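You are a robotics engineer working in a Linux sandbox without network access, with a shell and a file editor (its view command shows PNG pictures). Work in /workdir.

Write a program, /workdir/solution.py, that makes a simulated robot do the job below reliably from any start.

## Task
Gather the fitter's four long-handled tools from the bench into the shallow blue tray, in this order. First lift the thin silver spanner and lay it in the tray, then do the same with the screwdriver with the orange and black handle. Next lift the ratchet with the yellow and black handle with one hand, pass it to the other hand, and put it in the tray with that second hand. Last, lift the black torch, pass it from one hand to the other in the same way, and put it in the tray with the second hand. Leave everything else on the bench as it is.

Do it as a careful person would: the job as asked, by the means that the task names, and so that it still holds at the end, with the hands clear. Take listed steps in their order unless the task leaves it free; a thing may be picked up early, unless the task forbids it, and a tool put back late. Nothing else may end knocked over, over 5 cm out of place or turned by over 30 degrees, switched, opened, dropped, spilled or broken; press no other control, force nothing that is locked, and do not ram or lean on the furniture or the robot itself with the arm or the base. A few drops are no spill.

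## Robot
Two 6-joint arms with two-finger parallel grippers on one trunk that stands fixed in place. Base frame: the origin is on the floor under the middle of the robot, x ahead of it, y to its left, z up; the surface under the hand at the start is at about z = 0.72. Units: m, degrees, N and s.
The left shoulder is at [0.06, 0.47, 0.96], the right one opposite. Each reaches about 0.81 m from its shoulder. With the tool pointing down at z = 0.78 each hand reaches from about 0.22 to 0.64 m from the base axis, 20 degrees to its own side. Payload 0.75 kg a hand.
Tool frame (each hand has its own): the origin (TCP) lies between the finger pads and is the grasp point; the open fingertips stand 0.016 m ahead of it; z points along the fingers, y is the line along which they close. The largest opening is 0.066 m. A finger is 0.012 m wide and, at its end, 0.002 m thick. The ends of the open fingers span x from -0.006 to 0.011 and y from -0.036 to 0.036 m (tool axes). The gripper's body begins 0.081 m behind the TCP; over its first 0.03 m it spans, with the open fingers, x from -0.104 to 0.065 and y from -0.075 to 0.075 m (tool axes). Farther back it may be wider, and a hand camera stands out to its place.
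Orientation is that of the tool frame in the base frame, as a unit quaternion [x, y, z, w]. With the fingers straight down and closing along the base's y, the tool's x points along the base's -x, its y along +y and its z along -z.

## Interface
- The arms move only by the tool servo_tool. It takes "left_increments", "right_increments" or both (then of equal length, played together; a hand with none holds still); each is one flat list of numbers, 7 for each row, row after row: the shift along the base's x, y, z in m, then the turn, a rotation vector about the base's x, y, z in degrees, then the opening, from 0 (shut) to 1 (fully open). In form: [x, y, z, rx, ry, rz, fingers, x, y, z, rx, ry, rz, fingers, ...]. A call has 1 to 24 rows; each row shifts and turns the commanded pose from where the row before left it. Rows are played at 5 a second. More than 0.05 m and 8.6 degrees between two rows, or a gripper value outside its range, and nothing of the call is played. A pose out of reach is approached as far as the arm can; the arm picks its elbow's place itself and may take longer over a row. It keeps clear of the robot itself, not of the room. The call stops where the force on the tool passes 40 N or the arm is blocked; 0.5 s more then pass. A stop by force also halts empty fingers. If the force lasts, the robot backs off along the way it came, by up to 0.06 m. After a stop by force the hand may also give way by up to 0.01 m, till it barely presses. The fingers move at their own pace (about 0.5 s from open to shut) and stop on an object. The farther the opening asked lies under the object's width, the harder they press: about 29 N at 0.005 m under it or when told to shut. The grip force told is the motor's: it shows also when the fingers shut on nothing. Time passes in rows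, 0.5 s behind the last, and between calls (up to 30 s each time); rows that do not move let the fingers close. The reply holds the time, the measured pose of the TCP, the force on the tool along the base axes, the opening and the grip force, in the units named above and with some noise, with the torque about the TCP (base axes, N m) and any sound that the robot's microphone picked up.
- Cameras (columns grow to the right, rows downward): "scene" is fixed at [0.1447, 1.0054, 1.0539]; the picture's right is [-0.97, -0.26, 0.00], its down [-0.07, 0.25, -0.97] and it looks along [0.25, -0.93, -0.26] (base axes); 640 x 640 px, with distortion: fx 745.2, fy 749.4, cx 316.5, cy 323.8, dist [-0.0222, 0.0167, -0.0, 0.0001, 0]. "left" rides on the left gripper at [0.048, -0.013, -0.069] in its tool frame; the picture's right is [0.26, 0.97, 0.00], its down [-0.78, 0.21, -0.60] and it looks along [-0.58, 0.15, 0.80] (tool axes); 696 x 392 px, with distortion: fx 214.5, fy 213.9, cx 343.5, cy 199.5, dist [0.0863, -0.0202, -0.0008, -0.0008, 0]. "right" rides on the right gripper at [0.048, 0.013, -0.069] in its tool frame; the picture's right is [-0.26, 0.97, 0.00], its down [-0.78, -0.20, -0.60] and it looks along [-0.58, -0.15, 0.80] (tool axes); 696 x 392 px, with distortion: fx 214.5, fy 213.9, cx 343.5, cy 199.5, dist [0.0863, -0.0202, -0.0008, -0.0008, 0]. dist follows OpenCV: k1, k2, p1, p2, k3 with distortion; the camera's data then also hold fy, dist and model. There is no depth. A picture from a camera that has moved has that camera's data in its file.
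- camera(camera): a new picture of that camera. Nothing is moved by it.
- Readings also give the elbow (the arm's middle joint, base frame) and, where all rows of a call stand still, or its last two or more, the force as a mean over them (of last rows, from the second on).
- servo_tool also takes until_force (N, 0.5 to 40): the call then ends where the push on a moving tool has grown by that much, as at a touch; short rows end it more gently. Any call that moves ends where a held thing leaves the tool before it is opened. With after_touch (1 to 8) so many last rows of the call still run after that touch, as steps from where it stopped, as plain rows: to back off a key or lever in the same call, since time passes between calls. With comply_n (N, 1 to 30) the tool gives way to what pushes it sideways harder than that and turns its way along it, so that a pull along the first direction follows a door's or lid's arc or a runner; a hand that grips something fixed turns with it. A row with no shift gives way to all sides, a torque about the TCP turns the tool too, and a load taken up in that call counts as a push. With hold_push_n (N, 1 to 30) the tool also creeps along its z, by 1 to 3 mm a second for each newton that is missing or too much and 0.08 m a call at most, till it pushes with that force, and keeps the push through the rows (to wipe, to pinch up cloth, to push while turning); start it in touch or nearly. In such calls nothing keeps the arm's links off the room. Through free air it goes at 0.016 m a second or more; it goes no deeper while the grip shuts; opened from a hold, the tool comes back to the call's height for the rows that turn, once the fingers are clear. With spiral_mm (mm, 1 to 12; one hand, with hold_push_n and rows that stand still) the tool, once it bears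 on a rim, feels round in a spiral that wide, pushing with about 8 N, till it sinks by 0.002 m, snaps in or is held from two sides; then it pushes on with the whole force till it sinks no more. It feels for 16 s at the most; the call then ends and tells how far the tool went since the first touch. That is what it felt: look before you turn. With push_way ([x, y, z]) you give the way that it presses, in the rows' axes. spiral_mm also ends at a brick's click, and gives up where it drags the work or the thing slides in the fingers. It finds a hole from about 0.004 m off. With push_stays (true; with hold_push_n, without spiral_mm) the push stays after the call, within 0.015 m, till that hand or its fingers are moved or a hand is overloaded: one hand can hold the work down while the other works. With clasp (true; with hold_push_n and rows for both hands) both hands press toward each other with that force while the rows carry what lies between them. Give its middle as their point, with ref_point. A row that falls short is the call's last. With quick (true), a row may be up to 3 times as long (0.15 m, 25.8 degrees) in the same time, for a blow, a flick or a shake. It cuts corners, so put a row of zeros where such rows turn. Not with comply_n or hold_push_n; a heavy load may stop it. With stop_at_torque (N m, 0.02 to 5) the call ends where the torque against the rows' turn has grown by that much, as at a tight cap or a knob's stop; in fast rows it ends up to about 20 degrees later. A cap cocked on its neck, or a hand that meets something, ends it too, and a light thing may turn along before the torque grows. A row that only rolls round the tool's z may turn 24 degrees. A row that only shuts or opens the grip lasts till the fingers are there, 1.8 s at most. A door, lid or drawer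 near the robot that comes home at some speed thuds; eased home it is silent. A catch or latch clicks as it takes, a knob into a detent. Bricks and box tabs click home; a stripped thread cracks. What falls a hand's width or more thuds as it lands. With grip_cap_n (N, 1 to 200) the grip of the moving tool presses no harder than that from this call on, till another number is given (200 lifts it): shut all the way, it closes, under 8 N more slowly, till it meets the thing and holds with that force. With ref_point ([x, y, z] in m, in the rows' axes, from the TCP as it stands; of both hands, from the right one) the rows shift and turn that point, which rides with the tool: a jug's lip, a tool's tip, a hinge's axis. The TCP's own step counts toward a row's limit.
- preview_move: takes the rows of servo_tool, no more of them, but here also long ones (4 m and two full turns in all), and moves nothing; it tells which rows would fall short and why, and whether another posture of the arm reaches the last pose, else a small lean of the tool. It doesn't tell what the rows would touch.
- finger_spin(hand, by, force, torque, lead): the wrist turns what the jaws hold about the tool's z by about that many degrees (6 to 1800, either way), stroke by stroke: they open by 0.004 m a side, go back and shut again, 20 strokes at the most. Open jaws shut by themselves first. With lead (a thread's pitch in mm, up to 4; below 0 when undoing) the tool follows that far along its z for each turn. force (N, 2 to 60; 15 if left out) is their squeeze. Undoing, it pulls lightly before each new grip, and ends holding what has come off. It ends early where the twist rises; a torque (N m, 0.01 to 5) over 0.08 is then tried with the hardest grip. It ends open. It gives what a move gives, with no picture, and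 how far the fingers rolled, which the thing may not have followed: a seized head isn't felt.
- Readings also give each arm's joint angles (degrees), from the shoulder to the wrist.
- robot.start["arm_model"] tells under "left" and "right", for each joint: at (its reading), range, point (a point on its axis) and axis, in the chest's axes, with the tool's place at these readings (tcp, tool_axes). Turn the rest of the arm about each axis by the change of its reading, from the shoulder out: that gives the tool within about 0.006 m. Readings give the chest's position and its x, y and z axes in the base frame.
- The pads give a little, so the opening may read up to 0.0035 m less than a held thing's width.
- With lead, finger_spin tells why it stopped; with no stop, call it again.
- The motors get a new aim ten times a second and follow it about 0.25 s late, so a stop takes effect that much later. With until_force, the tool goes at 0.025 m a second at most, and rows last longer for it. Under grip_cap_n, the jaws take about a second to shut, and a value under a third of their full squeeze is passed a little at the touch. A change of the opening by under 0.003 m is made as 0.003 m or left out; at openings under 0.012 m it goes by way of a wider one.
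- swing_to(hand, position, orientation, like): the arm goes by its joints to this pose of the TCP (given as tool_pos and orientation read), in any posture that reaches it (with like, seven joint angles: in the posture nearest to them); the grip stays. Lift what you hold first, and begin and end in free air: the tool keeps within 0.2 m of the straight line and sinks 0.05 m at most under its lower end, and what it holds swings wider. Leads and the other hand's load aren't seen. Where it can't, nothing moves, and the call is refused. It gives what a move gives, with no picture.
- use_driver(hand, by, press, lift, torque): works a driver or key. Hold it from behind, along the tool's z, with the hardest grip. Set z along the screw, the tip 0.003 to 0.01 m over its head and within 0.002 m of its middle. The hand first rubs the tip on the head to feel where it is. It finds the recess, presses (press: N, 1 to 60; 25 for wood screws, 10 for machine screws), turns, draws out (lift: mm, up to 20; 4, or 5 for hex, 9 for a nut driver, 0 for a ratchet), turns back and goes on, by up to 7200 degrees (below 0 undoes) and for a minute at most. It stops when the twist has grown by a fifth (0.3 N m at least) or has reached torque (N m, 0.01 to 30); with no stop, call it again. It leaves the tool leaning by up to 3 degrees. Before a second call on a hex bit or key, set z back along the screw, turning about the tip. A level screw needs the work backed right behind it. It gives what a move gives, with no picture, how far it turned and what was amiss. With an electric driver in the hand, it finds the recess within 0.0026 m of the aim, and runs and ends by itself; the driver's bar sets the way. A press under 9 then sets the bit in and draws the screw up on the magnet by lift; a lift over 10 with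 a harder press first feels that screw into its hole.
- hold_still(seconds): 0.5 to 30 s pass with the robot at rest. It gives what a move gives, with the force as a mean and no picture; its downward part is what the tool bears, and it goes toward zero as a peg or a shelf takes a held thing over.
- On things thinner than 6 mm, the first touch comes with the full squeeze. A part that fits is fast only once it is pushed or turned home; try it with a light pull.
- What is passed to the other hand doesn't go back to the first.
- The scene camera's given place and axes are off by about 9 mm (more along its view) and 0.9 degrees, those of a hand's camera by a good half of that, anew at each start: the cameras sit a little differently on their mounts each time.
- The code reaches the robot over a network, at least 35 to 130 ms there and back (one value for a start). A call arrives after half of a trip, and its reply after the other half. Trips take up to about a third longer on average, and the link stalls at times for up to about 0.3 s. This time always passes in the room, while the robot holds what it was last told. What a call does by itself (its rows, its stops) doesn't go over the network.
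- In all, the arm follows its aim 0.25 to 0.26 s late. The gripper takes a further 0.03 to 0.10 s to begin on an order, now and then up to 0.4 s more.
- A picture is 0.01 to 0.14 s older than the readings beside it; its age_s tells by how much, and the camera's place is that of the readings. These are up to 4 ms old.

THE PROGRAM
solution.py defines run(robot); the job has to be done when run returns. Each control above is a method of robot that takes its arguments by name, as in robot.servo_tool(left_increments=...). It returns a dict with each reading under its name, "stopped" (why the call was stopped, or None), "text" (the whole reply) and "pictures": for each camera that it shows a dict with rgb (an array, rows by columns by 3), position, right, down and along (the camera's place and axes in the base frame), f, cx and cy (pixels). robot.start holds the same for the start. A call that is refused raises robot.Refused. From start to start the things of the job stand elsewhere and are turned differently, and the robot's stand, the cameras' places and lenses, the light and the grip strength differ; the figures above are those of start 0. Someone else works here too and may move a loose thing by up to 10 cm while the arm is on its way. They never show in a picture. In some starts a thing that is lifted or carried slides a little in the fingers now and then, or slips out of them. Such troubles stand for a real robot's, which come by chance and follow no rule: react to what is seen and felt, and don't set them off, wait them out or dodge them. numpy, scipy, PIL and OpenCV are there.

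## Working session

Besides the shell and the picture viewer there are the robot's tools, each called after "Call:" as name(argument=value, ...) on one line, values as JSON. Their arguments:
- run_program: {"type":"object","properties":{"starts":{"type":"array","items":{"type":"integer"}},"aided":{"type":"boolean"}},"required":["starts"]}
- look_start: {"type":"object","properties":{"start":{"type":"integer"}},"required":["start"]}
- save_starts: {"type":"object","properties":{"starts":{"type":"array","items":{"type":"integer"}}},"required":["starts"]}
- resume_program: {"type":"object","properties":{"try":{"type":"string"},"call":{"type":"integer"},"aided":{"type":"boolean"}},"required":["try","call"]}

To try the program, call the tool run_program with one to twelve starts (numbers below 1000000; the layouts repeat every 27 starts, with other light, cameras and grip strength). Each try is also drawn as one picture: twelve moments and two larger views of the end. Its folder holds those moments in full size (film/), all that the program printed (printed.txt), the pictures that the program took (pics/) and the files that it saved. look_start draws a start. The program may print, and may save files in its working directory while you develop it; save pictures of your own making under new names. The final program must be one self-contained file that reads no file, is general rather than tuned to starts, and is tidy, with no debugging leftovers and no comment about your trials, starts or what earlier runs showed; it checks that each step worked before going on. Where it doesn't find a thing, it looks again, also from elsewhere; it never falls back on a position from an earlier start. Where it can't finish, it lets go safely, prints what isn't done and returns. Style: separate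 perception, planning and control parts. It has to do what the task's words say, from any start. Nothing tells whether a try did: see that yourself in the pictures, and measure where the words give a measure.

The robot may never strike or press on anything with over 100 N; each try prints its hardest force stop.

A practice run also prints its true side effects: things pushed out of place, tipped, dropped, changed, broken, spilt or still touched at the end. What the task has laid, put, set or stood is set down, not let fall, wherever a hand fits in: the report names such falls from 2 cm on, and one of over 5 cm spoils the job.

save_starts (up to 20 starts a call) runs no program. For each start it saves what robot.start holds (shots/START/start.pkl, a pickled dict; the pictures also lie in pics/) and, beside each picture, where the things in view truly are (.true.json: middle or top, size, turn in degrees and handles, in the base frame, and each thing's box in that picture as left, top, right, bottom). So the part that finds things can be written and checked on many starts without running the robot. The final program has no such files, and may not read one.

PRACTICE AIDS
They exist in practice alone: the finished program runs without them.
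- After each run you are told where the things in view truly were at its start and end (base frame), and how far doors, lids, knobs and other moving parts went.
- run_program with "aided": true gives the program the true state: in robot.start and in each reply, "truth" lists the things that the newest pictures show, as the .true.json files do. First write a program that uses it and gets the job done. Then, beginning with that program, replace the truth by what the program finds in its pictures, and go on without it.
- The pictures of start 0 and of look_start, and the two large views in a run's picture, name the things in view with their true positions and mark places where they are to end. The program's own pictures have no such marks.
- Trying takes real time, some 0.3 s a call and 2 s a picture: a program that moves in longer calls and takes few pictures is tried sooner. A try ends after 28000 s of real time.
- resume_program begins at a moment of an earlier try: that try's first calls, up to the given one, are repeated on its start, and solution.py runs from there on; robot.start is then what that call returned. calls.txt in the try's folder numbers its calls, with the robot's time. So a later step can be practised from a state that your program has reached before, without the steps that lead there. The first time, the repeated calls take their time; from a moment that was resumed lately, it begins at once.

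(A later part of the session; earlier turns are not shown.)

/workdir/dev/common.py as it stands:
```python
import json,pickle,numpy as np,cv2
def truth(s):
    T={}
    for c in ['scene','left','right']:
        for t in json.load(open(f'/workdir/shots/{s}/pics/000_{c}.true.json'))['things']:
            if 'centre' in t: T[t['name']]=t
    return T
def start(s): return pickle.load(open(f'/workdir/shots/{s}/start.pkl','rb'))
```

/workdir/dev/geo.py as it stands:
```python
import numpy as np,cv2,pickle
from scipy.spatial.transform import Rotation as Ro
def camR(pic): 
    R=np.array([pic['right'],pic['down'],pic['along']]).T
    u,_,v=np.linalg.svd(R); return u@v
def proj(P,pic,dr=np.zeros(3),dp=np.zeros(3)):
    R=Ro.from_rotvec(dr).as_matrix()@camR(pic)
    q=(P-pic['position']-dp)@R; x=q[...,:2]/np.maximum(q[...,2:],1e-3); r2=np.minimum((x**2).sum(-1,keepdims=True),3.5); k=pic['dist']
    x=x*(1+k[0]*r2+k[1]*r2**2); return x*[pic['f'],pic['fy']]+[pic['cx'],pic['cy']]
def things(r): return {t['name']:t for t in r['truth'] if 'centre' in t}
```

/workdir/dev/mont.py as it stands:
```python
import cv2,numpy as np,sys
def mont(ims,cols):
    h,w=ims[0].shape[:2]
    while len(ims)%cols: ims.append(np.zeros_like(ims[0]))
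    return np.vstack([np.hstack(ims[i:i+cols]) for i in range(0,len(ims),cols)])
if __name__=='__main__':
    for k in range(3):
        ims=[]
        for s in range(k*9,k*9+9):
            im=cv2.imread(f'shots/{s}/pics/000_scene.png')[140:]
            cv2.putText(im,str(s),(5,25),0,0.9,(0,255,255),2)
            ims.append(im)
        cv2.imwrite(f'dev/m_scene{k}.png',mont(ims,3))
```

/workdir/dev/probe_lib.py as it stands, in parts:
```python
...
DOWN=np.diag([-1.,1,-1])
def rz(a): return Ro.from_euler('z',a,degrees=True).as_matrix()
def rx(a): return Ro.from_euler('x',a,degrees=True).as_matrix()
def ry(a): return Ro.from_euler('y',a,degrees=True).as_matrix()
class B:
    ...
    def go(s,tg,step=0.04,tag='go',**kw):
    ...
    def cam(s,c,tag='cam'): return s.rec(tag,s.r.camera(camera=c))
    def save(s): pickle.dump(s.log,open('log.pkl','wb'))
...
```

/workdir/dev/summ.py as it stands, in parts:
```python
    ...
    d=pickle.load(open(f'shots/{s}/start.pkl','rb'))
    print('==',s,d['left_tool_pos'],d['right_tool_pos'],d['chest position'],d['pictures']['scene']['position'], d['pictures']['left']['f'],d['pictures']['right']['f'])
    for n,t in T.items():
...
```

View /workdir/dev/a.png

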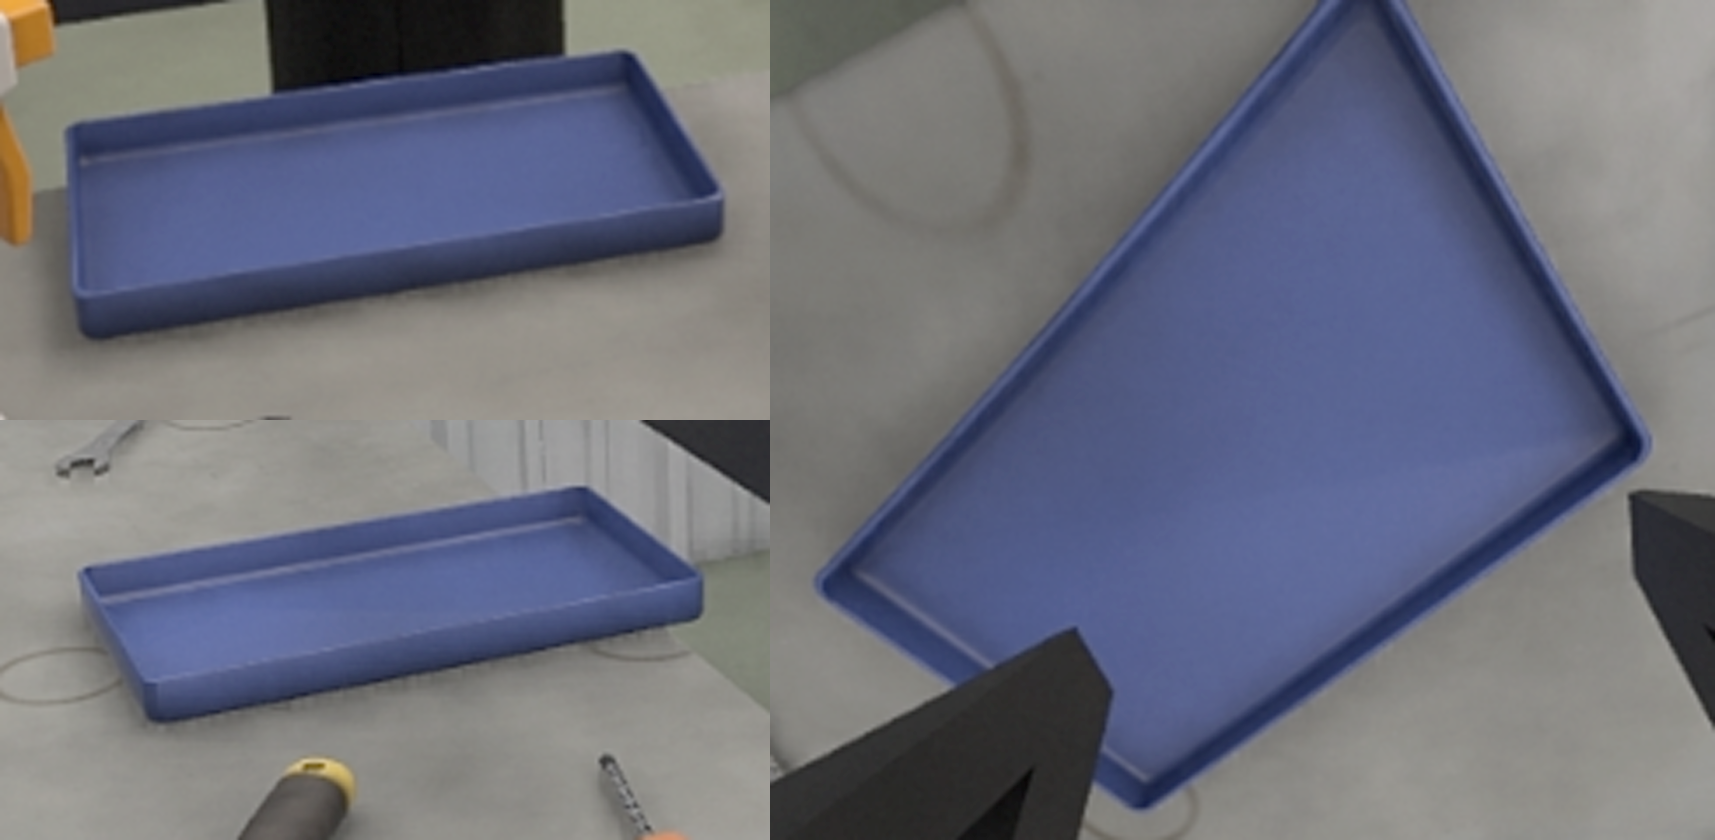

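View /workdir/dev/b.png

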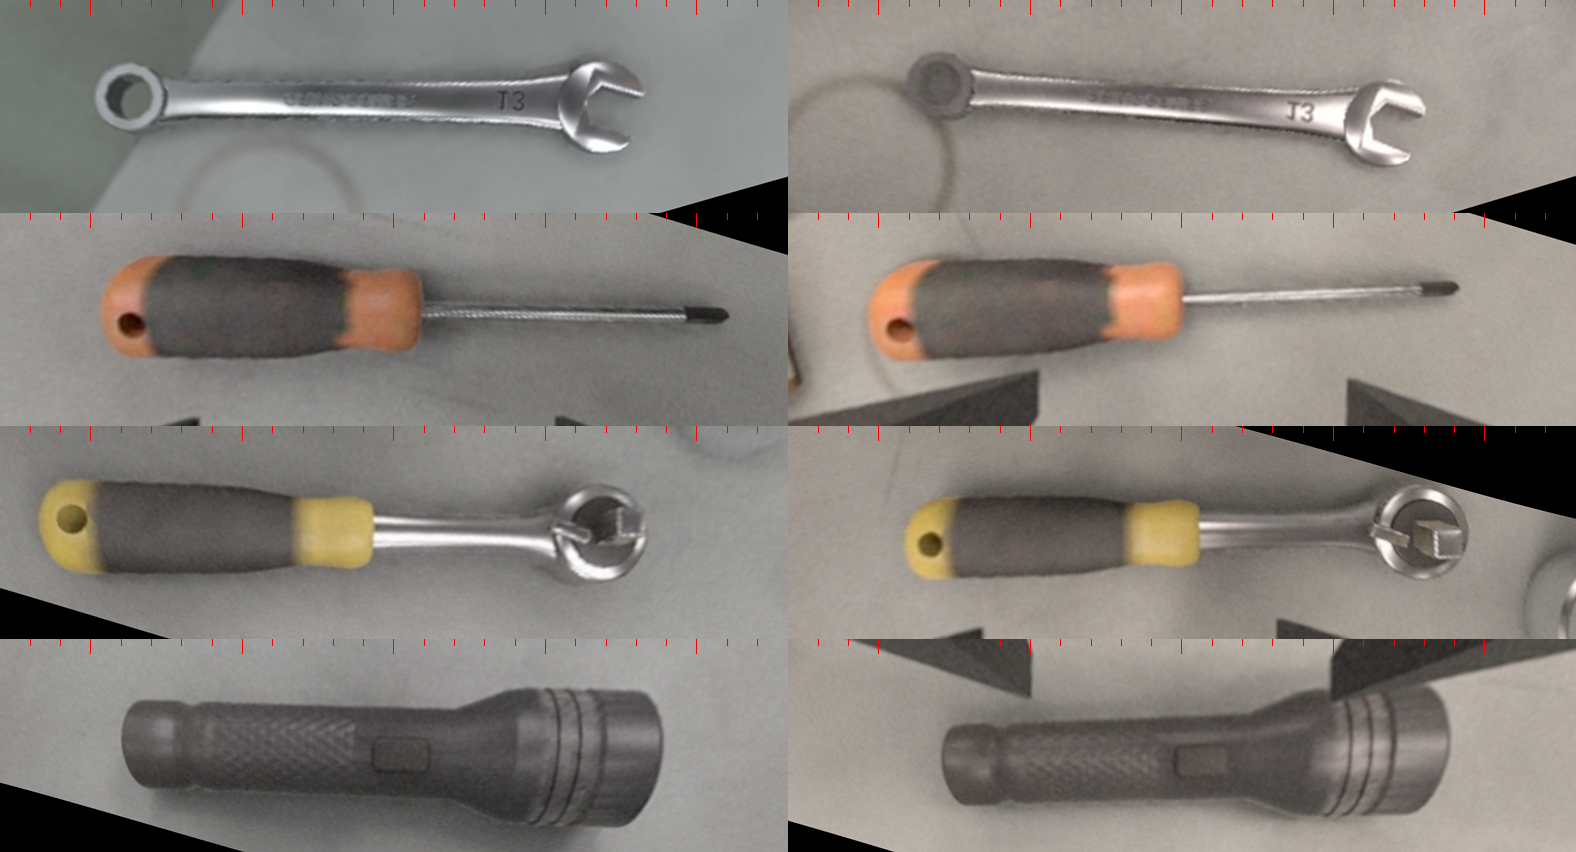

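```bash
cd /workdir/dev
cat > truepose.py <<'E'
from geo import *
from scipy.optimize import least_squares
def rays(uv,pic):
    K=np.array([[pic['f'],0,pic['cx']],[0,pic['fy'],pic['cy']],[0,0,1]])
    x=cv2.undistortPointsIter(uv.reshape(-1,1,2).astype(float),K,np.array(pic['dist']),None,None,(3,20,1e-6)).reshape(-1,2)
    return np.c_[x,np.ones(len(x))]
def sd(q,a,b,r):
    d=np.abs(q)-[a-r,b-r]; return np.linalg.norm(np.maximum(d,0),axis=1)+np.minimum(d.max(1),0)-r
def truepose(r,cam,tray,BOT=0.002):
    pic=r['pictures'][cam]; f=cv2.GaussianBlur(pic['rgb'].astype(np.float32),(0,0),.8)
    bl=(f[...,2]-.5*(f[...,0]+f[...,1]))/(f.mean(2)+10)
    m=((bl>.25)&(f[...,2]-f[...,1]>.5*(f[...,2]-f[...,0]))).astype(np.uint8); m=cv2.morphologyEx(m,cv2.MORPH_OPEN,np.ones((3,3)))
    n,lab,st,_=cv2.connectedComponentsWithStats(m)
    if n<2 or st[1:,4].max()<1500: return None
    m=(lab==1+st[1:,4].argmax()).astype(np.uint8)
    c=max(cv2.findContours(m,cv2.RETR_EXTERNAL,cv2.CHAIN_APPROX_NONE)[0],key=len).reshape(-1,2)
    dark=cv2.dilate(((f.max(2)<45)&(bl<.2)).astype(np.uint8),np.ones((9,9)))
    c=c[(c[:,0]>2)&(c[:,1]>2)&(c[:,0]<693)&(c[:,1]<389)&(dark[c[:,1],c[:,0]]==0)]
    if len(c)<150: return None
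    d0=rays(c,pic)@camR(pic).T; Rt=Ro.from_euler('z',tray['yaw'],degrees=True).as_matrix()
    def f(x):
        d=Ro.from_rotvec(x[:3]).apply(d0); o=pic['position']+x[3:]; out=[]
        for z,k in((.742,0),(.72,BOT)):
            t=(z-o[2])/np.minimum(d[:,2],-.05); q=(o+t[:,None]*d-tray['centre'])@Rt
            out.append(sd(q[:,:2],.13-k,.075-k,.008)/t*214)
        return np.r_[np.minimum(*out)+.5,x[3:]/0.01,x[:3]/.05]
    s=least_squares(f,np.zeros(6),loss='soft_l1',f_scale=3); s=least_squares(f,s.x,loss='cauchy',f_scale=.7)
    C=np.linalg.inv(s.jac.T@s.jac)
    return s.x,np.sqrt(np.diag(C)),np.median(np.abs(s.fun)),len(c),s.jac.T@s.jac
def data(run,hand):
    L=pickle.load(open(f'../runs/{run}/log.pkl','rb')); out=[]
    for tag,r,cmd in L:
        if 'left_tool_pos' in r: last=r
        if hand in r['pictures'] and tag!='g':
            o=truepose(r,hand,things(r)['work tray'])
            if o is None or o[1][3:].max()>0.003: continue
            out.append((tag,last,r['pictures'][hand],o))
    return out
if __name__=='__main__':
  import sys
  for run in sys.argv[1:]:
    for hand in ('left','right'):
        for tag,last,pic,(x,s_,res,n,H) in data(run,hand):
            tcp=np.array(last[hand+'_tool_pos']); e=Ro.from_rotvec(x[:3]).apply(tcp-pic['position'])+pic['position']+x[3:]-tcp
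            print(hand[0],tag[:4].ljust(4),np.round(last[hand+'_joint angles']).astype(int)[[0,1,3,4,5,6]],'rot',np.degrees(x[:3]).round(1),'tcp',(e*1000).round(0),'sd',np.degrees(s_[:3]).max().round(1),(s_[3:].max()*1000).round(),res.round(1))
E
python3 truepose.py 005_start8 005_start19
```

```text
r cal  [ 49  14  97   1  69 -12] rot [ 1.4 -1.1 -0.5] tcp [-8.  5. -2.] sd 0.4 2.0 0.2
r cal  [47 19 85  0 78 76] rot [ 1.3 -1.  -0.6] tcp [ 0.  9. -5.] sd 0.5 3.0 0.2
r cal  [ 18 -26 120  -2  77 -31] rot [ 2.1 -1.8 -0.4] tcp [-5. -4. -8.] sd 0.3 3.0 0.3
l cal  [ 35 -11 100   1  93  20] rot [-2.2  0.5 -1.1] tcp [-2. -7. -2.] sd 0.2 3.0 0.3
l cal  [41 25 56  1 99 11] rot [-2.8  1.8 -2.1] tcp [  9.  -7. -12.] sd 0.3 2.0 0.2
l cal  [47 20 93  0 67 36] rot [-2.3  1.4 -0.7] tcp [ 5. -3. -6.] sd 0.6 3.0 0.2
l cal  [ 41   5 110  30  48  24] rot [-1.7 -0.2  0.2] tcp [ 7. -8.  1.] sd 0.2 2.0 0.2
l cal  [ 36  13 123  92  44 -37] rot [-0.3 -1.1  2.1] tcp [13. -7. 10.] sd 0.3 3.0 0.3
l cal  [ 33  22 127 114  65 -61] rot [ 0.  -1.4  2.9] tcp [16. -5. 11.] sd 0.3 2.0 0.3
l cal  [ 39   7 115  48  42   8] rot [-1.3 -0.4  1. ] tcp [ 9. -8.  5.] sd 0.2 2.0 0.3
r open [ 35 -10 113   0  78  35] rot [-2.  -0.2 -1.6] tcp [ 6. -8.  7.] sd 0.5 3.0 0.2
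r cal  [47 20 94  0 66 36] rot [-2.1 -0.3 -1.4] tcp [ 6. -6. 10.] sd 0.4 2.0 0.2
r cal  [47 18 85  0 78 77] rot [-2.4 -0.7 -1.7] tcp [ 5. -7. 10.] sd 0.4 3.0 0.2
```

```bash
cd /workdir; cat > dev/kin.py <<'E'
import numpy as np
from scipy.spatial.transform import Rotation as Ro
def Rx(a): c,s=np.cos(a),np.sin(a); return np.array([[1,0,0],[0,c,-s],[0,s,c]])
def Ry(a): c,s=np.cos(a),np.sin(a); return np.array([[c,0,s],[0,1,0],[-s,0,c]])
def Rz(a): c,s=np.cos(a),np.sin(a); return np.array([[c,-s,0],[s,c,0],[0,0,1]])
L1,L2,L3,OFF=0.3059,0.300,0.1997,np.radians(11.31)
CT=np.array([[0,0,1.],[0,1,0],[-1,0,0]])
SH={'left':np.array([.06,.47,.96]),'right':np.array([.06,-.47,.96])}
def canon(hand,j):
    j=np.radians(np.array(j)[[0,1,3,4,5,6]]); return j*([-1,1,1,-1,1,-1] if hand=='left' else 1)
def fk(hand,q,full=False):
    W=Rz(q[0]); el=SH[hand]+W@Ry(q[1]+OFF)@[0,0,L1]; F=W@Ry(q[1]+q[2]-np.pi/2); wr=el+F@[L2,0,0]
    G=F@Rx(q[3]); R=G@Ry(q[4])@Rx(q[5])@CT
    p=wr+R[:,2]*L3
    if full: return p,R,np.array([SH[hand],SH[hand],el,wr,wr,wr]),np.array([[0,0,1],W[:,1],W[:,1],F[:,0],G[:,1],R[:,2]])
    return p,R
def ik(hand,p,R):
    w=p-R[:,2]*L3-SH[hand]; d=np.linalg.norm(w)
    if d>0.598 or d<0.12: return None
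    a=np.arctan2(np.hypot(w[0],w[1]),w[2])-np.arccos((L1**2+d*d-L2**2)/(2*L1*d)); e=np.pi-np.arccos((L1**2+L2**2-d*d)/(2*L1*L2))
    q=[np.arctan2(w[1],w[0]),a-OFF,e+OFF]
    M=(Rz(q[0])@Ry(q[1]+q[2]-np.pi/2)).T@R@CT.T
    return np.array(q+[np.arctan2(M[1,0],-M[2,0]),np.arccos(np.clip(M[0,0],-1,1)),np.arctan2(M[0,1],M[0,2])])
E
cd dev; python3 - <<'E'
from kin import *
import pickle
L=pickle.load(open('../runs/005_start8/log.pkl','rb'))
E=[]
for tag,r,cmd in L:
    if 'left_tool_pos' in r:
        for h in('left','right'):
            q=canon(h,r[h+'_joint angles']); p,R=fk(h,q); Rr=Ro.from_quat(r[h+'_orientation']).as_matrix()
            qq=ik(h,np.array(r[h+'_tool_pos']),Rr)
            E.append([np.linalg.norm(p-r[h+'_tool_pos']),np.degrees(Ro.from_matrix(R@Rr.T).magnitude()),np.degrees(np.abs(qq-q).max()) if qq is not None else 0])
print(np.max(E,0))
E
cd ..; cat dev/probe_lib.py dev/kin.py > solution.py; cat >> solution.py <<'E'
def run(robot):
    b=B(robot); T=things(robot.start); rng=np.random.default_rng(1); tray=T['work tray']
    b.g={'left':0.,'right':0.}
    home={'right':(np.array([0.30,-0.42,1.05]),DOWN),'left':(np.array([0.3,0.42,1.05]),DOWN)}
    b.go(home)
    C=np.array([[a*.135,c*.08,0] for a in(-1,1) for c in(-1,1)])@rz(tray['yaw']).T+tray['centre']
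    for h in ('left','right'):
        pic=robot.start['pictures'][h]; p0=np.array(robot.start[h+'_tool_pos']); R0=Ro.from_quat(robot.start[h+'_orientation']).as_matrix()
        Rc=R0.T@np.array([pic['right'],pic['down'],pic['along']]).T; pc=R0.T@(pic['position']-p0)
        def ok(p,R):
            q=ik(h,p,R); return q is not None and np.radians(20)<q[4]<np.radians(118) and abs(q[3])<2.4 and abs(q[5])<2.6
        def sees(p,R):
            x=(C-p-R@pc)@R@Rc; u=x[:,:2]/x[:,2:]*214*1.04+[343,199]
            return x[:,2].min()>0 and u[:,0].min()>15 and u[:,0].max()<680 and u[:,1].min()>8 and u[:,1].max()<185
        n=0;k=0
        while n<22 and k<200000:
            k+=1
            p=np.array([rng.uniform(.27,.44),tray['centre'][1]+rng.uniform(-.2,.3),rng.uniform(.92,1.08)])
            if abs(p[1]-(.42 if h=='right' else -.42))<.3: continue
            R=rx(rng.uniform(-75,25)*(1 if h=='left' else -1))@ry(rng.uniform(-25,25))@rz(rng.uniform(-170,170))@DOWN
            if not(sees(p,R) and ok(p,R)): continue
            pa,Ra=b.cmd[h]; rv=Ro.from_matrix(R@Ra.T).as_rotvec()
            if not all(ok(pa+(p-pa)*t,Ro.from_rotvec(rv*t).as_matrix()@Ra) for t in np.linspace(0.05,1,20)): continue
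            b.go({h:(p,R)}); b.go({h:(p,R)}); b.cam(h,'cal'); n+=1
            if n%6==0:
                for d,w in (([0,.03,.02],8),([0,-.03,-.02],-8)):
                    b.go({h:(p+d,R@rz(w)@rx(w/2))}); b.go({h:(p,R)}); b.go({h:(p,R)}); b.cam(h,'rep')
        b.go({h:(b.cmd[h][0],b.cmd[h][1]@rz(-np.degrees(ik(h,*b.cmd[h])[5])*.7))})
        b.go({h:home[h]})
    b.save()
E
```

```text
[0.00094918 0.25183738 0.31848708]
```

Call:
run_program(starts=[9,13], aided=true)

```text
start 9: the program ran to its end; ended at 184 s after 185 calls; force stops 0; side effects: none; picture: runs/006_start9/film.png
truly, at the start (base frame, m): spanner middle [0.395, -0.287, 0.724], turned 115.0 degrees; work tray top [0.37, 0.049, 0.722], turned -161.0 degrees; cross screwdriver middle [0.33, 0.401, 0.735], turned -36.0 degrees; ratchet middle [0.448, 0.269, 0.736], turned 173.0 degrees; work tray middle [0.37, 0.049, 0.731], turned -161.0 degrees; torch middle [0.388, 0.669, 0.742], turned 113.0 degrees; cleaner spray bottle trigger middle [0.554, -0.105, 0.9], turned to -0.0 degrees (shut 0.0, open 20.0); cleaner spray bottle middle [0.57, -0.132, 0.832], turned -60.0 degrees; red-taped reject bush middle [0.63, -0.01, 0.756], turned -90.0 degrees; metal sleeve middle [0.61, 0.398, 0.755], turned -90.0 degrees; grooved bush middle [0.65, 0.11, 0.756], turned -90.0 degrees; rubber stamp middle [0.58, 0.518, 0.759], turned -80.0 degrees; right bench drawer middle [0.395, -0.207, 0.594], slid to 0.0 (shut 0.0, open 0.34)
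truly, at the end (base frame, m): spanner middle [0.395, -0.287, 0.724], turned 115.0 degrees; work tray top [0.37, 0.049, 0.722], turned -161.0 degrees; cross screwdriver middle [0.33, 0.401, 0.735], turned -36.0 degrees; ratchet middle [0.448, 0.269, 0.736], turned 173.0 degrees; work tray middle [0.37, 0.049, 0.731], turned -161.0 degrees; torch middle [0.388, 0.669, 0.742], turned 113.0 degrees; way oil bottle middle [0.58, -0.302, 0.811], turned -90.0 degrees; rubber stamp middle [0.58, 0.518, 0.759], turned -80.0 degrees; metal sleeve middle [0.61, 0.398, 0.755], turned -90.0 degrees; cleaner spray bottle trigger middle [0.554, -0.105, 0.9], turned to -0.0 degrees (shut 0.0, open 20.0)
truly, parts that move: cleaner spray bottle trigger turns from 0 (shut) to 20 (open) degrees: -0 at the start, -0 to -0 on the way, -0 at the end; right bench drawer slides from 0 (shut) to 340 (open) mm: 0 at the start, 0 to 0 on the way, 0 at the end; parts scale tare button slides from 0 (shut) to 2 (open) mm: -0 at the start, -0 to -0 on the way, -0 at the end

start 13: the program ran to its end; ended at 189 s after 185 calls; force stops 0; side effects: none; picture: runs/006_start13/film.png
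truly, at the start (base frame, m): spanner middle [0.292, -0.258, 0.724], turned -155.0 degrees; work tray top [0.358, -0.001, 0.722], turned 177.0 degrees; cross screwdriver middle [0.477, 0.3, 0.735], turned 0.0 degrees; ratchet middle [0.426, 0.176, 0.736], turned 39.0 degrees; work tray middle [0.358, -0.001, 0.731], turned 177.0 degrees; torch middle [0.458, 0.386, 0.742], turned -159.0 degrees; cleaner spray bottle trigger middle [0.601, -0.233, 0.9], turned to -0.0 degrees (shut 0.0, open 20.0); red-taped reject bush middle [0.63, 0.04, 0.756], turned -90.0 degrees; rubber stamp middle [0.627, 0.39, 0.759], turned -80.0 degrees; metal sleeve middle [0.657, 0.27, 0.755], turned -90.0 degrees; grooved bush middle [0.65, 0.16, 0.756], turned -90.0 degrees; cleaner spray bottle middle [0.617, -0.26, 0.832], turned -60.0 degrees
truly, at the end (base frame, m): spanner middle [0.292, -0.258, 0.724], turned -155.0 degrees; work tray top [0.358, -0.001, 0.722], turned 177.0 degrees; cross screwdriver middle [0.477, 0.3, 0.735], turned 0.0 degrees; ratchet middle [0.426, 0.176, 0.736], turned 39.0 degrees; work tray middle [0.358, -0.001, 0.731], turned 177.0 degrees; torch middle [0.458, 0.386, 0.742], turned -159.0 degrees; oil bottle cap middle [0.627, -0.43, 0.897], turned -90.0 degrees; cleaner spray bottle trigger middle [0.601, -0.233, 0.9], turned to -0.0 degrees (shut 0.0, open 20.0); cleaner spray bottle middle [0.617, -0.26, 0.832], turned -60.0 degrees; rubber stamp middle [0.627, 0.39, 0.759], turned -80.0 degrees
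truly, parts that move: cleaner spray bottle trigger turns from 0 (shut) to 20 (open) degrees: -0 at the start, -0 to -0 on the way, -0 at the end; gauge plunger slides from 0 (shut) to 14 (open) mm: -0 at the start, -0 to -0 on the way, -0 at the end; parts scale tare button slides from 0 (shut) to 2 (open) mm: -0 at the start, -0 to -0 on the way, -0 at the end
```

```bash
cd /workdir/dev; cat > errmodel.py <<'E'
from truepose import *
from kin import *
import sys
np.set_printoptions(linewidth=200,suppress=True)
def grav(hand,q):
    p,R,P,A=fk(hand,q,True); el,wr=P[2],P[3]
    M=[(.8,(P[1]+el)/2+(el-P[1])*.18,2),(.32,el+(wr-el)*.35,3),(.41,el+(wr-el)*.85,4),(.115,wr+R[:,2]*.045,5),(.6,p-R[:,2]*.09-R[:,0]*.012,6)]
    return np.array([sum(np.cross(c-P[j],[0,0,-9.81*m])@A[j] for m,c,k in M if j<k) for j in range(6)])
def jac(hand,q,c):
    p,R,P,A=fk(hand,q,True); return np.r_[A.T,np.cross(A,c-P).T],R
def load(run,hand):
    D=data(run,hand); out=[]; L=pickle.load(open(f'../runs/{run}/log.pkl','rb'))
    for tag,last,pic,(x,s_,res,n,H) in D:
        q=canon(hand,last[hand+'_joint angles']); J,R=jac(hand,q,pic['position'])
        out.append(dict(tag=tag,q=q,J=J,R=R,x=x,H=H,g=grav(hand,q),c=pic['position'],tcp=np.array(last[hand+'_tool_pos'])))
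    return out
def basis(d,mode):
    B=[d['J']*np.radians(2),np.r_[d['R'],np.zeros((3,3))]*np.radians(.5),np.r_[np.zeros((3,3)),d['R']]*.003]
    if 'g' in mode: B.append(d['J']*d['g']*np.radians([0,.5,.5,2,2,2]))
    if 's' in mode: B.append(d['J']*np.tanh(d['g']/.05)*np.radians(.7))
    if 'h' in mode: B+= [d['J']*np.sin(d['q'])*np.radians(1),d['J']*np.cos(d['q'])*np.radians(1)]
    if 'b' in mode: B.append(np.r_[np.zeros((3,3)),np.eye(3)]*.003); B.append(np.r_[np.eye(3),np.cross(np.eye(3),d['c']-[.37,0,.73]).T]*np.radians(.5))
    return np.hstack(B)
def fit(D,mode):
    A=[];y=[]
    for d in D:
        W=np.linalg.cholesky(np.linalg.inv(np.linalg.inv(d['H'])+np.diag([np.radians(.3)**2]*3+[.001**2]*3))).T
        A.append(W@basis(d,mode)); y.append(W@d['x'])
    A=np.vstack(A); y=np.concatenate(y); return np.linalg.solve(A.T@A+np.eye(A.shape[1]),A.T@y)
def resid(d,w,mode):
    e=d['x']-basis(d,mode)@w; return np.r_[np.degrees(e[:3]),1000*(e[3:]+np.cross(e[:3],d['tcp']-d['c']))]
if __name__=='__main__':
  for run in sys.argv[1:]:
    for hand in('left','right'):
        D=load(run,hand); print(run,hand,len(D),'raw',np.sqrt(np.mean([resid(d,np.zeros(12),'')**2 for d in D],0)).round(1))
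        for mode in ('b','bg','bs','bh','bgsh'):
            E=np.array([resid(d,fit(D[:i]+D[i+1:],mode),mode) for i,d in enumerate(D)]); w=fit(D,mode)
            print('  ',mode,np.sqrt((E**2).mean(0)).round(1),(w[:6]*2).round(1),w[12:-6].round(1) if len(mode)==2 else '')
        for i,d in enumerate(D):
            if d['tag']=='rep' and D[i-1]['tag']=='rep':
                e=d['x']-D[i-1]['x']; print('   rep',np.degrees(e[:3]).round(1),(1000*e[3:]).round(1),np.degrees(np.linalg.solve(d['J'],e)).round(1),d['g'].round(2))
E
python3 errmodel.py 006_start9 006_start13
```

```text
006_start9 left 16 raw [ 4.2  1.8  1.   5.3 16.8  6.7]
   b [0.3 0.2 0.2 1.8 1.5 1.3] [ 1.7 -0.  -0.4 -3.5  1.9  2.4] 
   bg [0.3 0.3 0.2 1.8 1.5 1.3] [ 1.7 -0.2 -0.4 -3.4  1.9  2.4] [ 0.   0.   0.  -0.1 -0.2 -0.2]
   bs [0.3 0.3 0.2 1.7 1.4 1.3] [ 1.7 -0.1 -0.3 -3.5  1.9  2.4] [ 0.  -0.  -0.1 -0.2 -0.1 -0.2]
   bh [0.3 0.3 0.2 1.8 1.5 1.3] [ 1.9  0.  -0.1 -3.1  1.6  2.3] [ 0.2  0.2 -0.4  0.2  0.3  0.  -0.2 -0.2 -0.  -0.3  0.1 -0. ]
   bgsh [0.3 0.3 0.2 1.8 1.5 1.3] [ 1.9 -0.3 -0.3 -3.1  1.7  2.4] 
   rep [0.  0.4 0. ] [1.9 0.  1.6] [ 0.4  0.1 -0.5 -0.7  0.4  0.9] [ 0.    5.43  3.27 -0.17  0.17  0.02]
006_start9 right 15 raw [0.8 2.  2.5 4.2 5.3 8.7]
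   b [0.3 0.3 0.1 1.8 1.6 1.9] [ 0.9  0.3 -0.4 -1.8 -0.7 -1.1] 
   bg [0.2 0.3 0.1 1.8 1.7 2.1] [ 1.   0.6 -0.6 -1.9 -0.8 -1. ] [ 0.  -0.1  0.1 -0.   0.1 -0.3]
   bs [0.3 0.3 0.1 1.8 1.6 1.9] [ 0.9  0.2 -0.3 -1.8 -0.7 -1. ] [ 0.   0.  -0.1  0.   0.  -0.3]
   bh [0.3 0.3 0.1 1.7 1.5 1.9] [ 0.9 -0.2 -0.8 -1.7 -0.4 -1.1] [ 0.2 -0.3  0.6 -0.2 -0.4  0.  -0.1  0.4  0.4 -0.2  0.1  0.1]
   bgsh [0.3 0.3 0.1 1.7 1.4 2. ] [ 0.9  0.2 -0.4 -1.7 -0.4 -1.1] 
   rep [-0.1  0.1  0.1] [ 0.8 -0.1  0.7] [-0.1  0.1 -0.2 -0.   0.4 -0. ] [ 0.    5.27  3.29 -0.26  0.11  0.  ]
   rep [-0.4 -0.1 -0.1] [-1.   2.   0.7] [ 0.4 -0.1 -0.2 -0.4 -0.1  0.7] [ 0.    5.5   3.23 -0.38 -0.1   0.  ]
006_start13 left 9 raw [1.1 0.4 2.8 2.4 7.6 5.7]
   b [0.8 0.2 0.2 1.9 3.2 2.4] [-0.2  1.2 -1.1  1.5  1.7  1.4] 
   bg [0.8 0.2 0.2 2.  3.1 2.3] [-0.1  2.3 -0.2  1.7  2.   1.4] [ 0.  -0.3 -0.9 -0.3  0.2 -0.1]
   bs [0.8 0.2 0.2 2.1 3.2 2.3] [-0.2  1.1 -1.   1.4  1.8  1.3] [ 0.   0.2 -0.2  0.2  0.  -0.2]
   bh [0.8 0.2 0.2 2.2 3.3 2.4] [-0.2  1.2 -1.1  1.3  1.5  1.4] [ 0.2 -0.5 -0.3  0.1  0.3  0.1  0.1  0.2 -0.   0.5  0.1  0. ]
   bgsh [0.8 0.2 0.3 2.2 3.3 2.4] [-0.2  1.7 -0.1  1.3  1.7  1.3] 
   rep [ 0.   0.2 -0.2] [2.1 0.  0.5] [ 0.1  0.4 -0.7  0.1  0.5 -0.1] [ 0.    5.08  3.08  0.49 -0.22 -0.02]
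006_start13 right 9 raw [ 0.9  0.6  1.2  3.8 15.8  2.2]
   b [0.7 0.4 0.3 2.6 5.2 1.7] [-0.3  0.1 -0.9 -0.4  1.7 -0.6] 
   bg [0.7 0.4 0.3 2.7 5.2 1.8] [-0.4  0.4 -0.3 -0.2  1.7 -0.7] [ 0.  -0.1 -0.3  0.2 -0.  -0.2]
   bs [0.7 0.4 0.3 2.6 5.3 1.8] [-0.3  0.1 -0.8 -0.3  1.7 -0.6] [ 0.   0.  -0.1  0.1 -0.  -0.4]
   bh [0.7 0.4 0.3 2.8 5.2 1.9] [-0.3  0.1 -0.7 -0.3  1.5 -0.6] [ 0.1  0.1 -0.3 -0.5  0.4 -0.  -0.1  0.1 -0.2  0.1  0.1 -0.3]
   bgsh [0.7 0.4 0.3 2.8 5.3 1.9] [-0.3  0.2 -0.4 -0.2  1.4 -0.6] 
```

```bash
cd /workdir
cd dev; cat > fingerfit.py <<'E'
from common import *
from geo import *
from scipy.optimize import least_squares
from scipy.ndimage import map_coordinates
np.set_printoptions(linewidth=200,suppress=True,precision=4)
# measure the three silhouette edges of each finger near its tip, then fit one 3D model + per-picture camera shifts
def mount(d,h):
    pic=d['pictures'][h]; m=d['arm_model'][h]; R=np.array(m['tool_axes']).T; p=np.array(m['tcp'])+d['chest position']
    return dict(pic,position=R.T@(pic['position']-p),right=R.T@pic['right'],down=R.T@pic['down'],along=R.T@pic['along'])
def outline(m,o,side):
    x1,x0,t,sx1,sx0,sy=m; z=.016; y=o/2
    A=np.array([x1,side*(y+t),z]); A2=np.array([x1,side*y,z]); Bc=np.array([x0,side*y,z])
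    k=np.linspace(.002,.02,10)[:,None]
    e1=A+k*[sx1,side*sy,-1]; e2=Bc+k*[-sx0,0,-1]; e3=A2+(Bc-A2)*np.linspace(.2,.8,4)[:,None]
    return [e1,e3,e2]
def edges(pic,m,o,dp,dr=np.zeros(3)):
    U=[];N=[]
    for side in(-1,1):
        c=proj(np.array([0.002,side*(o/2+.003),0.0]),pic,dr,dp)
        for e in outline(m,o,side):
            u=proj(e,pic,dr,dp); t=u[-1]-u[0]; n=np.array([t[1],-t[0]])/np.linalg.norm(t); n*=np.sign((u.mean(0)-c)@n)
            U.append(u);N.append(np.tile(n,(len(u),1)))
    return np.vstack(U),np.vstack(N)
def samp(G,u): return map_coordinates(G,[u[...,1],u[...,0]],order=1)
m0=np.array([.008,-.003,.002,.36,.36,.43]); data=[]
for s in range(40):
    d=start(s)
    for h in('left','right'):
        pic=mount(d,h); G=cv2.GaussianBlur(pic['rgb'].max(2).astype(np.float32),(0,0),.7)
        data.append([pic,G,np.zeros(3),h])
for it in range(3):
  obs=[]
  for D in data:
    pic,G,dp,h=D
    if it==0:
        best=-1e9
        for g in np.stack(np.meshgrid(*[np.arange(-.01,.0101,.002)]*3),-1).reshape(-1,3)[np.random.default_rng(0).permutation(1331)[:700]]:
            u,n=edges(pic,m0,.066,g); v=np.clip(np.log((samp(G,u+3*n)+5)/(samp(G,u-3*n)+5)),-1,1).mean()
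            if v>best: best,dp=v,g
        D[2]=dp
    u,n=edges(pic,m0,.066,dp); t=np.arange(-6,6.1,.25); pr=samp(G,u[:,None]+t[:,None]*n[:,None]); g=pr[:,4:]-pr[:,:-4]; k=g.argmax(1)
    obs.append((u+t[k+2][:,None]*n,g.max(1)>12))
  def one(D,o,m,dp):
    u,n=edges(D[0],m,.066,dp); return np.r_[((u-o[0])*n).sum(1)*o[1],dp/.004*.5]
  def outer(m):
    out=[]
    for D,o in zip(data,obs):
        r=one(D,o,m,D[2]); J=np.array([(one(D,o,m,D[2]+e*1e-4)-r)/1e-4 for e in np.eye(3)]).T; w=1/np.sqrt(1+np.minimum(r,9)**2*0)
        W=D[4]; x=np.linalg.lstsq(J*W[:,None],-r*W,rcond=None)[0]; out.append((r+J@x)*W)
    return np.concatenate(out)
  for D,o in zip(data,obs):
    r=least_squares(lambda x:one(D,o,m0,x),D[2],loss='cauchy',f_scale=1,x_scale=.001); D[2]=r.x; D[4:]=[1/np.sqrt(1+r.fun**2)]; D[4][-3:]=1
  m0=least_squares(outer,m0,x_scale=[.001]*3+[.05]*3,max_nfev=4).x
  for D,o in zip(data,obs):
    r=least_squares(lambda x:one(D,o,m0,x),D[2],loss='cauchy',f_scale=1,x_scale=.001); D[2]=r.x; D[5:]=[np.median(np.abs(r.fun))]
  dp=np.array([D[2] for D in data]); print(m0,'mean',dp[0::2].mean(0)*1e3,dp[1::2].mean(0)*1e3,'sd',dp.std(0)*1e3,'res',np.median([D[5] for D in data]))
E
time python3 fingerfit.py
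```

```text
[ 0.0085 -0.0028  0.0009  0.2353  0.2092  0.4346] mean [ 0.4112 -0.0097  3.718 ] [-1.4046 -0.4449  2.1278] sd [3.8473 3.0283 4.4321] res 0.3692389811673238Traceback (most recent call last):
  File "/workdir/dev/fingerfit.py", line 34, in <module>
    pic,G,dp,h=D
    ^^^^^^^^^^
ValueError: too many values to unpack (expected 4)

real	0m30.877s
user	0m30.652s
sys	0m0.253s
```

```bash
cd /workdir/dev; sed -i 's/pic,G,dp,h=D$/pic,G,dp,h=D[:4]/; s/y=o\/2$/y=o\/2+.001/; s/m0=np.array(\[.008,-.003,.002,.36,.36,.43\])/m0=np.array([.0085,-.0028,.001,.24,.21,.43])/' fingerfit.py; cat >> fingerfit.py <<'E'
ims=[]
for D in data[:6]:
    pic,G,dp=D[:3]; im=cv2.resize((255*(pic['rgb'][100:260,220:480,::-1]/255.)**.5).astype(np.uint8),None,fx=2.5,fy=2.5)
    for u in edges(pic,m0,.066,dp)[0]: cv2.circle(im,tuple(((u+.5-[220,100])*2.5).astype(int)),1,(0,0,255),-1)
    ims.append(im)
from mont import mont
cv2.imwrite('a.png',mont(ims[:4],2))
E
python3 fingerfit.py
```

```text
[ 0.0076 -0.0032  0.0008  0.2075  0.1919  0.442 ] mean [ 0.9821 -0.4118 -0.7028] [-0.5598  0.0797 -3.5318] sd [4.1016 3.1619 5.2851] res 0.3194782392602311
[ 0.0073 -0.0032  0.001   0.2     0.1886  0.4433] mean [ 0.8378 -0.4143 -0.9696] [-0.6834  0.1323 -3.8994] sd [4.1809 3.1964 5.418 ] res 0.3001481236229179
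[ 0.0072 -0.0032  0.0011  0.198   0.1863  0.4416] mean [ 0.7947 -0.4108 -1.0634] [-0.7079  0.1454 -4.0173] sd [4.1959 3.2019 5.4333] res 0.31906037526689524
```

View /workdir/dev/a.png

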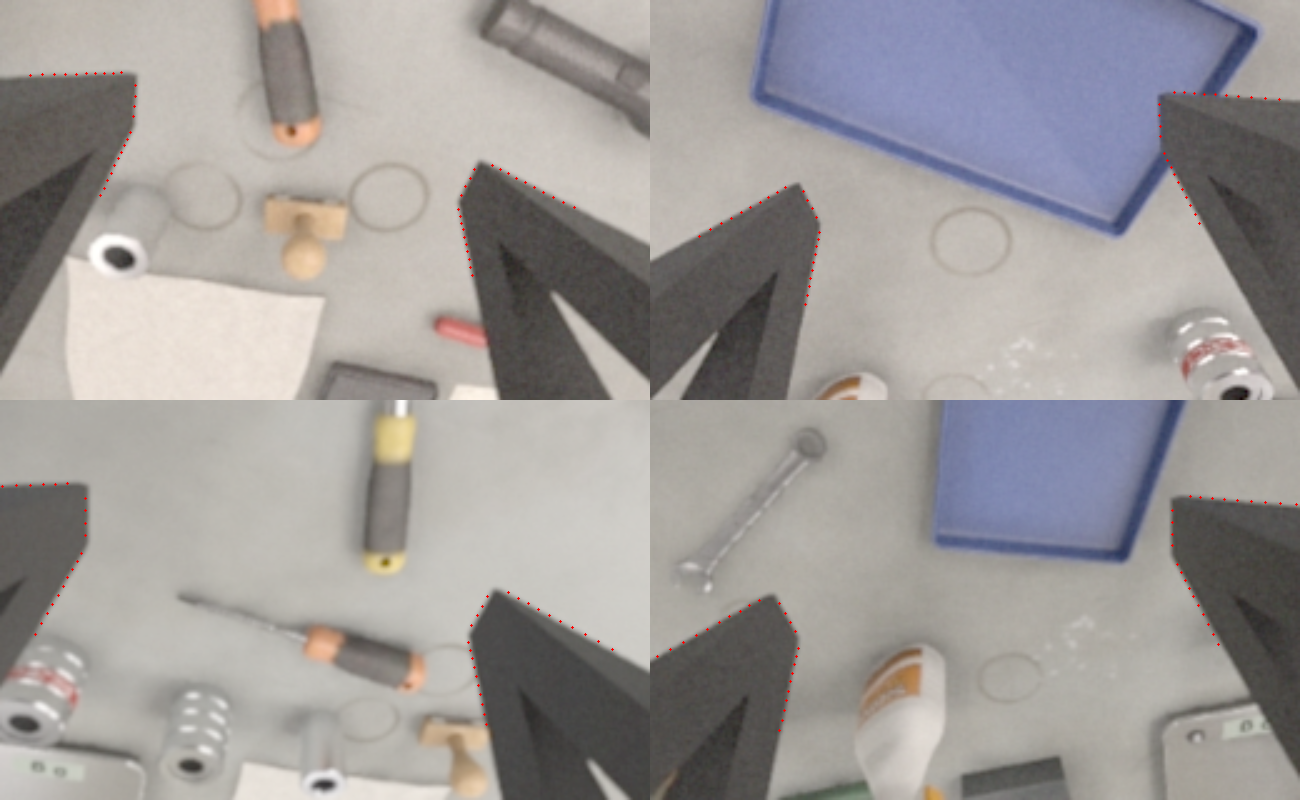

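```bash
cd /workdir/dev; python3 - <<'E'
from kin import *
import pickle
np.set_printoptions(linewidth=200,suppress=True,precision=2)
for run in ['005_start0','005_start8','005_start19','006_start9','006_start13']:
  L=pickle.load(open(f'../runs/{run}/log.pkl','rb'))
  for h in('left','right'):
    rows=[];prev=None;still=[]
    for tag,r,cmd in L:
        if 'left_tool_pos' not in r: continue
        p,R=cmd[h]; qc=ik(h,p,R); qb=ik(h,np.array(r[h+'_tool_pos']),Ro.from_quat(r[h+'_orientation']).as_matrix())
        if qc is None or qb is None: prev=None; continue
        e=np.degrees(qb-qc)
        if prev is not None and np.abs(e).max()<4:
            if np.linalg.norm(p-prev[0])>.02:
                rv=Ro.from_matrix(R@prev[1].T).as_rotvec(); q0=ik(h,p-(p-prev[0])*.15,Ro.from_rotvec(-rv*.15).as_matrix()@R)
                if q0 is not None: rows.append((np.degrees(qc-q0),e)); moved=True
            elif moved: still.append(np.abs(e-prev[2])); moved=False
        else: moved=False
        prev=(p,R,e)
    d=np.array([a for a,b in rows]);e=np.array([b for a,b in rows])
    f=lambda s,fn:np.array([fn(e[d[:,j]*s>.7,j]) if (d[:,j]*s>.7).sum()>1 else np.nan for j in range(6)])
    print(run[4:],h[0],'+',f(1,np.median),'-',f(-1,np.median),'sd',f(1,np.std),'creep',np.median(still,0))
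E
```

```text
start0 l + [-0.21 -1.19 -0.56 -0.35 -0.    0.01] - [ 0.23  1.09  0.69  1.09  0.42 -0.04] sd [0.42 0.19 0.76 0.18 0.51 0.58] creep [0.18 0.15 0.31 1.18 0.3  0.33]
start0 r + [-0.68 -0.99 -1.73 -0.18  0.1  -0.43] - [-0.06  0.96  0.2   1.27  1.3  -0.42] sd [0.24 0.67 0.87 0.08 0.46 0.53] creep [0.19 0.07 0.24 0.14 0.11 0.43]
start8 l + [ 0.15 -0.91 -0.64 -0.6   0.14 -0.07] - [ 0.14  0.61  0.63  0.6   1.26 -0.11] sd [0.58 0.56 0.75 0.02 0.54 0.6 ] creep [0.03 0.09 0.07 0.46 0.07 0.05]
start8 r + [-0.55 -1.01 -1.22 -0.44 -0.22 -0.28] - [-0.3   0.98  0.65  0.62  1.45 -0.1 ] sd [0.22 0.49 0.52 0.11 0.37 0.4 ] creep [0.37 0.13 0.22 0.6  0.17 0.21]
start19 l + [ 0.13 -0.83 -0.55 -0.83  0.12  0.23] - [0.52 0.82 0.44 0.25 0.75 0.42] sd [0.25 0.37 0.76 0.28 0.46 0.43] creep [0.14 0.07 0.06 0.12 0.25 0.22]
start19 r + [-0.37 -1.09 -0.41  0.02 -0.11 -0.22] - [-0.37  1.06  0.8   0.89  0.69 -0.18] sd [0.17 0.3  0.79 0.25 0.28 0.67] creep [0.07 0.22 0.24 0.2  0.08 0.11]
start9 l + [ 0.01 -0.62 -0.16 -0.85 -0.29  0.25] - [0.46 1.35 1.11 0.98 1.02 0.41] sd [0.38 0.43 0.51 0.79 0.7  0.81] creep [0.07 0.12 0.17 0.11 0.09 0.13]
start9 r + [-0.02 -0.38 -1.17 -0.71  1.3   1.29] - [ 0.43  2.45 -1.44  0.82 -0.02  2.01] sd [0.7  1.15 1.18 1.58 1.85 1.65] creep [0.04 0.07 0.14 0.08 0.12 0.12]
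start13 l + [-0.06 -0.29 -1.07 -0.59  0.78 -0.53] - [ 0.25  1.87  0.25 -0.27  1.51 -0.25] sd [0.52 0.5  0.43 1.15 0.74 0.98] creep [0.06 0.08 0.12 0.12 0.1  0.14]
start13 r + [-0.57  0.84 -3.18  0.2   2.53 -0.61] - [-0.    1.55 -2.88  0.31  1.58  0.92] sd [0.64 0.63 0.7  1.17 0.94 1.99] creep [0.07 0.09 0.18 0.14 0.17 0.2 ]
```

```bash
cd /workdir/dev; python3 - <<'E'
from kin import *
import pickle
np.set_printoptions(linewidth=200,suppress=True,precision=1)
L=pickle.load(open(f'../runs/006_start13/log.pkl','rb')); h='right'; prev=None;n=0;t0=0
for tag,r,cmd in L:
    if 'left_tool_pos' not in r: continue
    p,R=cmd[h]
    if prev is not None and np.linalg.norm(p-prev)>1e-3:
        n+=1
        if n<22: print(round(r['time']-t0,1),(p*100).round(),(np.array(r[h+'_tool_pos'])-p)*1000,np.degrees(Ro.from_matrix(Ro.from_quat(r[h+'_orientation']).as_matrix()@R.T).as_rotvec()),r[h+'_force'],[k[:60]+str(v)[:80] for k,v in r.items() if not k.startswith(('left_','right_','chest','t','pic','stopped')) and 'allow' not in k])
    prev=p;t0=r['time']
E
```

```text
2.6 [ 43. -18. 105.] [-1.  -1.4  6.5] [ 0.   1.5 -0.5] [-17.9, -11.1, -9.8] []
4.4 [ 39. -12. 106.] [ 3.9  2.1 -5.3] [-1.8  0.7 -0.8] [14.1, 10.8, 3.5] []
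5.2 [ 27. -16.  94.] [2.4 0.8 4.2] [-0.7  2.4  0.2] [9.4, 7.8, 0.1] []
1.6 [ 39. -11. 107.] [ 2.  -1.1  6.7] [-0.7  2.  -0.4] [-11.2, -13.4, -8.8] []
2.5 [ 32.  -6. 103.] [ 2.2 -0.7  7.7] [0.2 1.3 0.1] [-13.1, -19.8, -9.7] []
1.7 [ 31.  -8. 105.] [ 4.   4.6 -4.2] [-1.5  2.9 -0.1] [9.5, 17.5, 5.1] []
1.0 [ 31.  -5. 107.] [ 2.5 -1.1  6.9] [-0.6  1.7  0.6] [-6.5, -17.0, -8.1] []
1.0 [ 31.  -8. 105.] [ 2.5  5.7 -4.5] [-2.   2.2 -0. ] [8.4, 18.0, 4.8] []
1.0 [ 31. -11. 103.] [ 2.8  3.6 -3.5] [-1.6  2.3 -0.1] [8.7, 16.6, 3.4] []
1.0 [ 31.  -8. 105.] [ 1.5 -1.8  7.2] [-0.4  2.1  0.4] [-6.8, -14.5, -7.1] []
1.9 [ 30. -15. 104.] [4.3 2.7 3.9] [-0.8  1.4  0. ] [7.5, 8.0, 4.6] []
4.9 [ 31. -20. 106.] [5.  3.1 0.2] [-1.1  0.6 -0.3] [13.4, 10.0, 3.4] []
1.6 [ 30. -11.  95.] [ 2.4  0.3 13.4] [-0.5 -0.7 -0.3] [1.4, 0.5, 5.8] []
1.4 [ 32. -19. 107.] [ 3.2  2.6 -3.6] [-1.6  1.  -1. ] [0.8, 2.7, -8.0] []
1.6 [ 37. -17. 104.] [-0.3 -0.9  7.2] [-1.1 -0.1 -0.5] [-10.2, -8.9, -4.3] []
1.5 [ 34.  -7. 107.] [ 1.6 -2.1  5.7] [-0.8 -0.5 -0.7] [-11.8, -12.8, -9.0] []
1.1 [ 34.  -4. 109.] [3.4 0.4 4.9] [-1.3 -0.8 -0.6] [-14.4, -16.7, -11.1] []
0.9 [ 34.  -7. 107.] [ 4.5  6.4 -7.6] [-2.3  0.8 -0.5] [13.5, 15.8, 6.7] []
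1.0 [ 34. -10. 105.] [ 3.2  4.6 -4.8] [-2.1  0.5 -0.6] [13.0, 13.9, 4.6] []
1.0 [ 34.  -7. 107.] [ 2.9 -0.7  4.4] [-1.  -0.9 -0.5] [-11.9, -14.1, -8.3] []
4.8 [ 32. -17. 101.] [5.2 4.6 1.4] [-0.4  2.6 -0.2] [10.6, 9.8, 2.0] []
```

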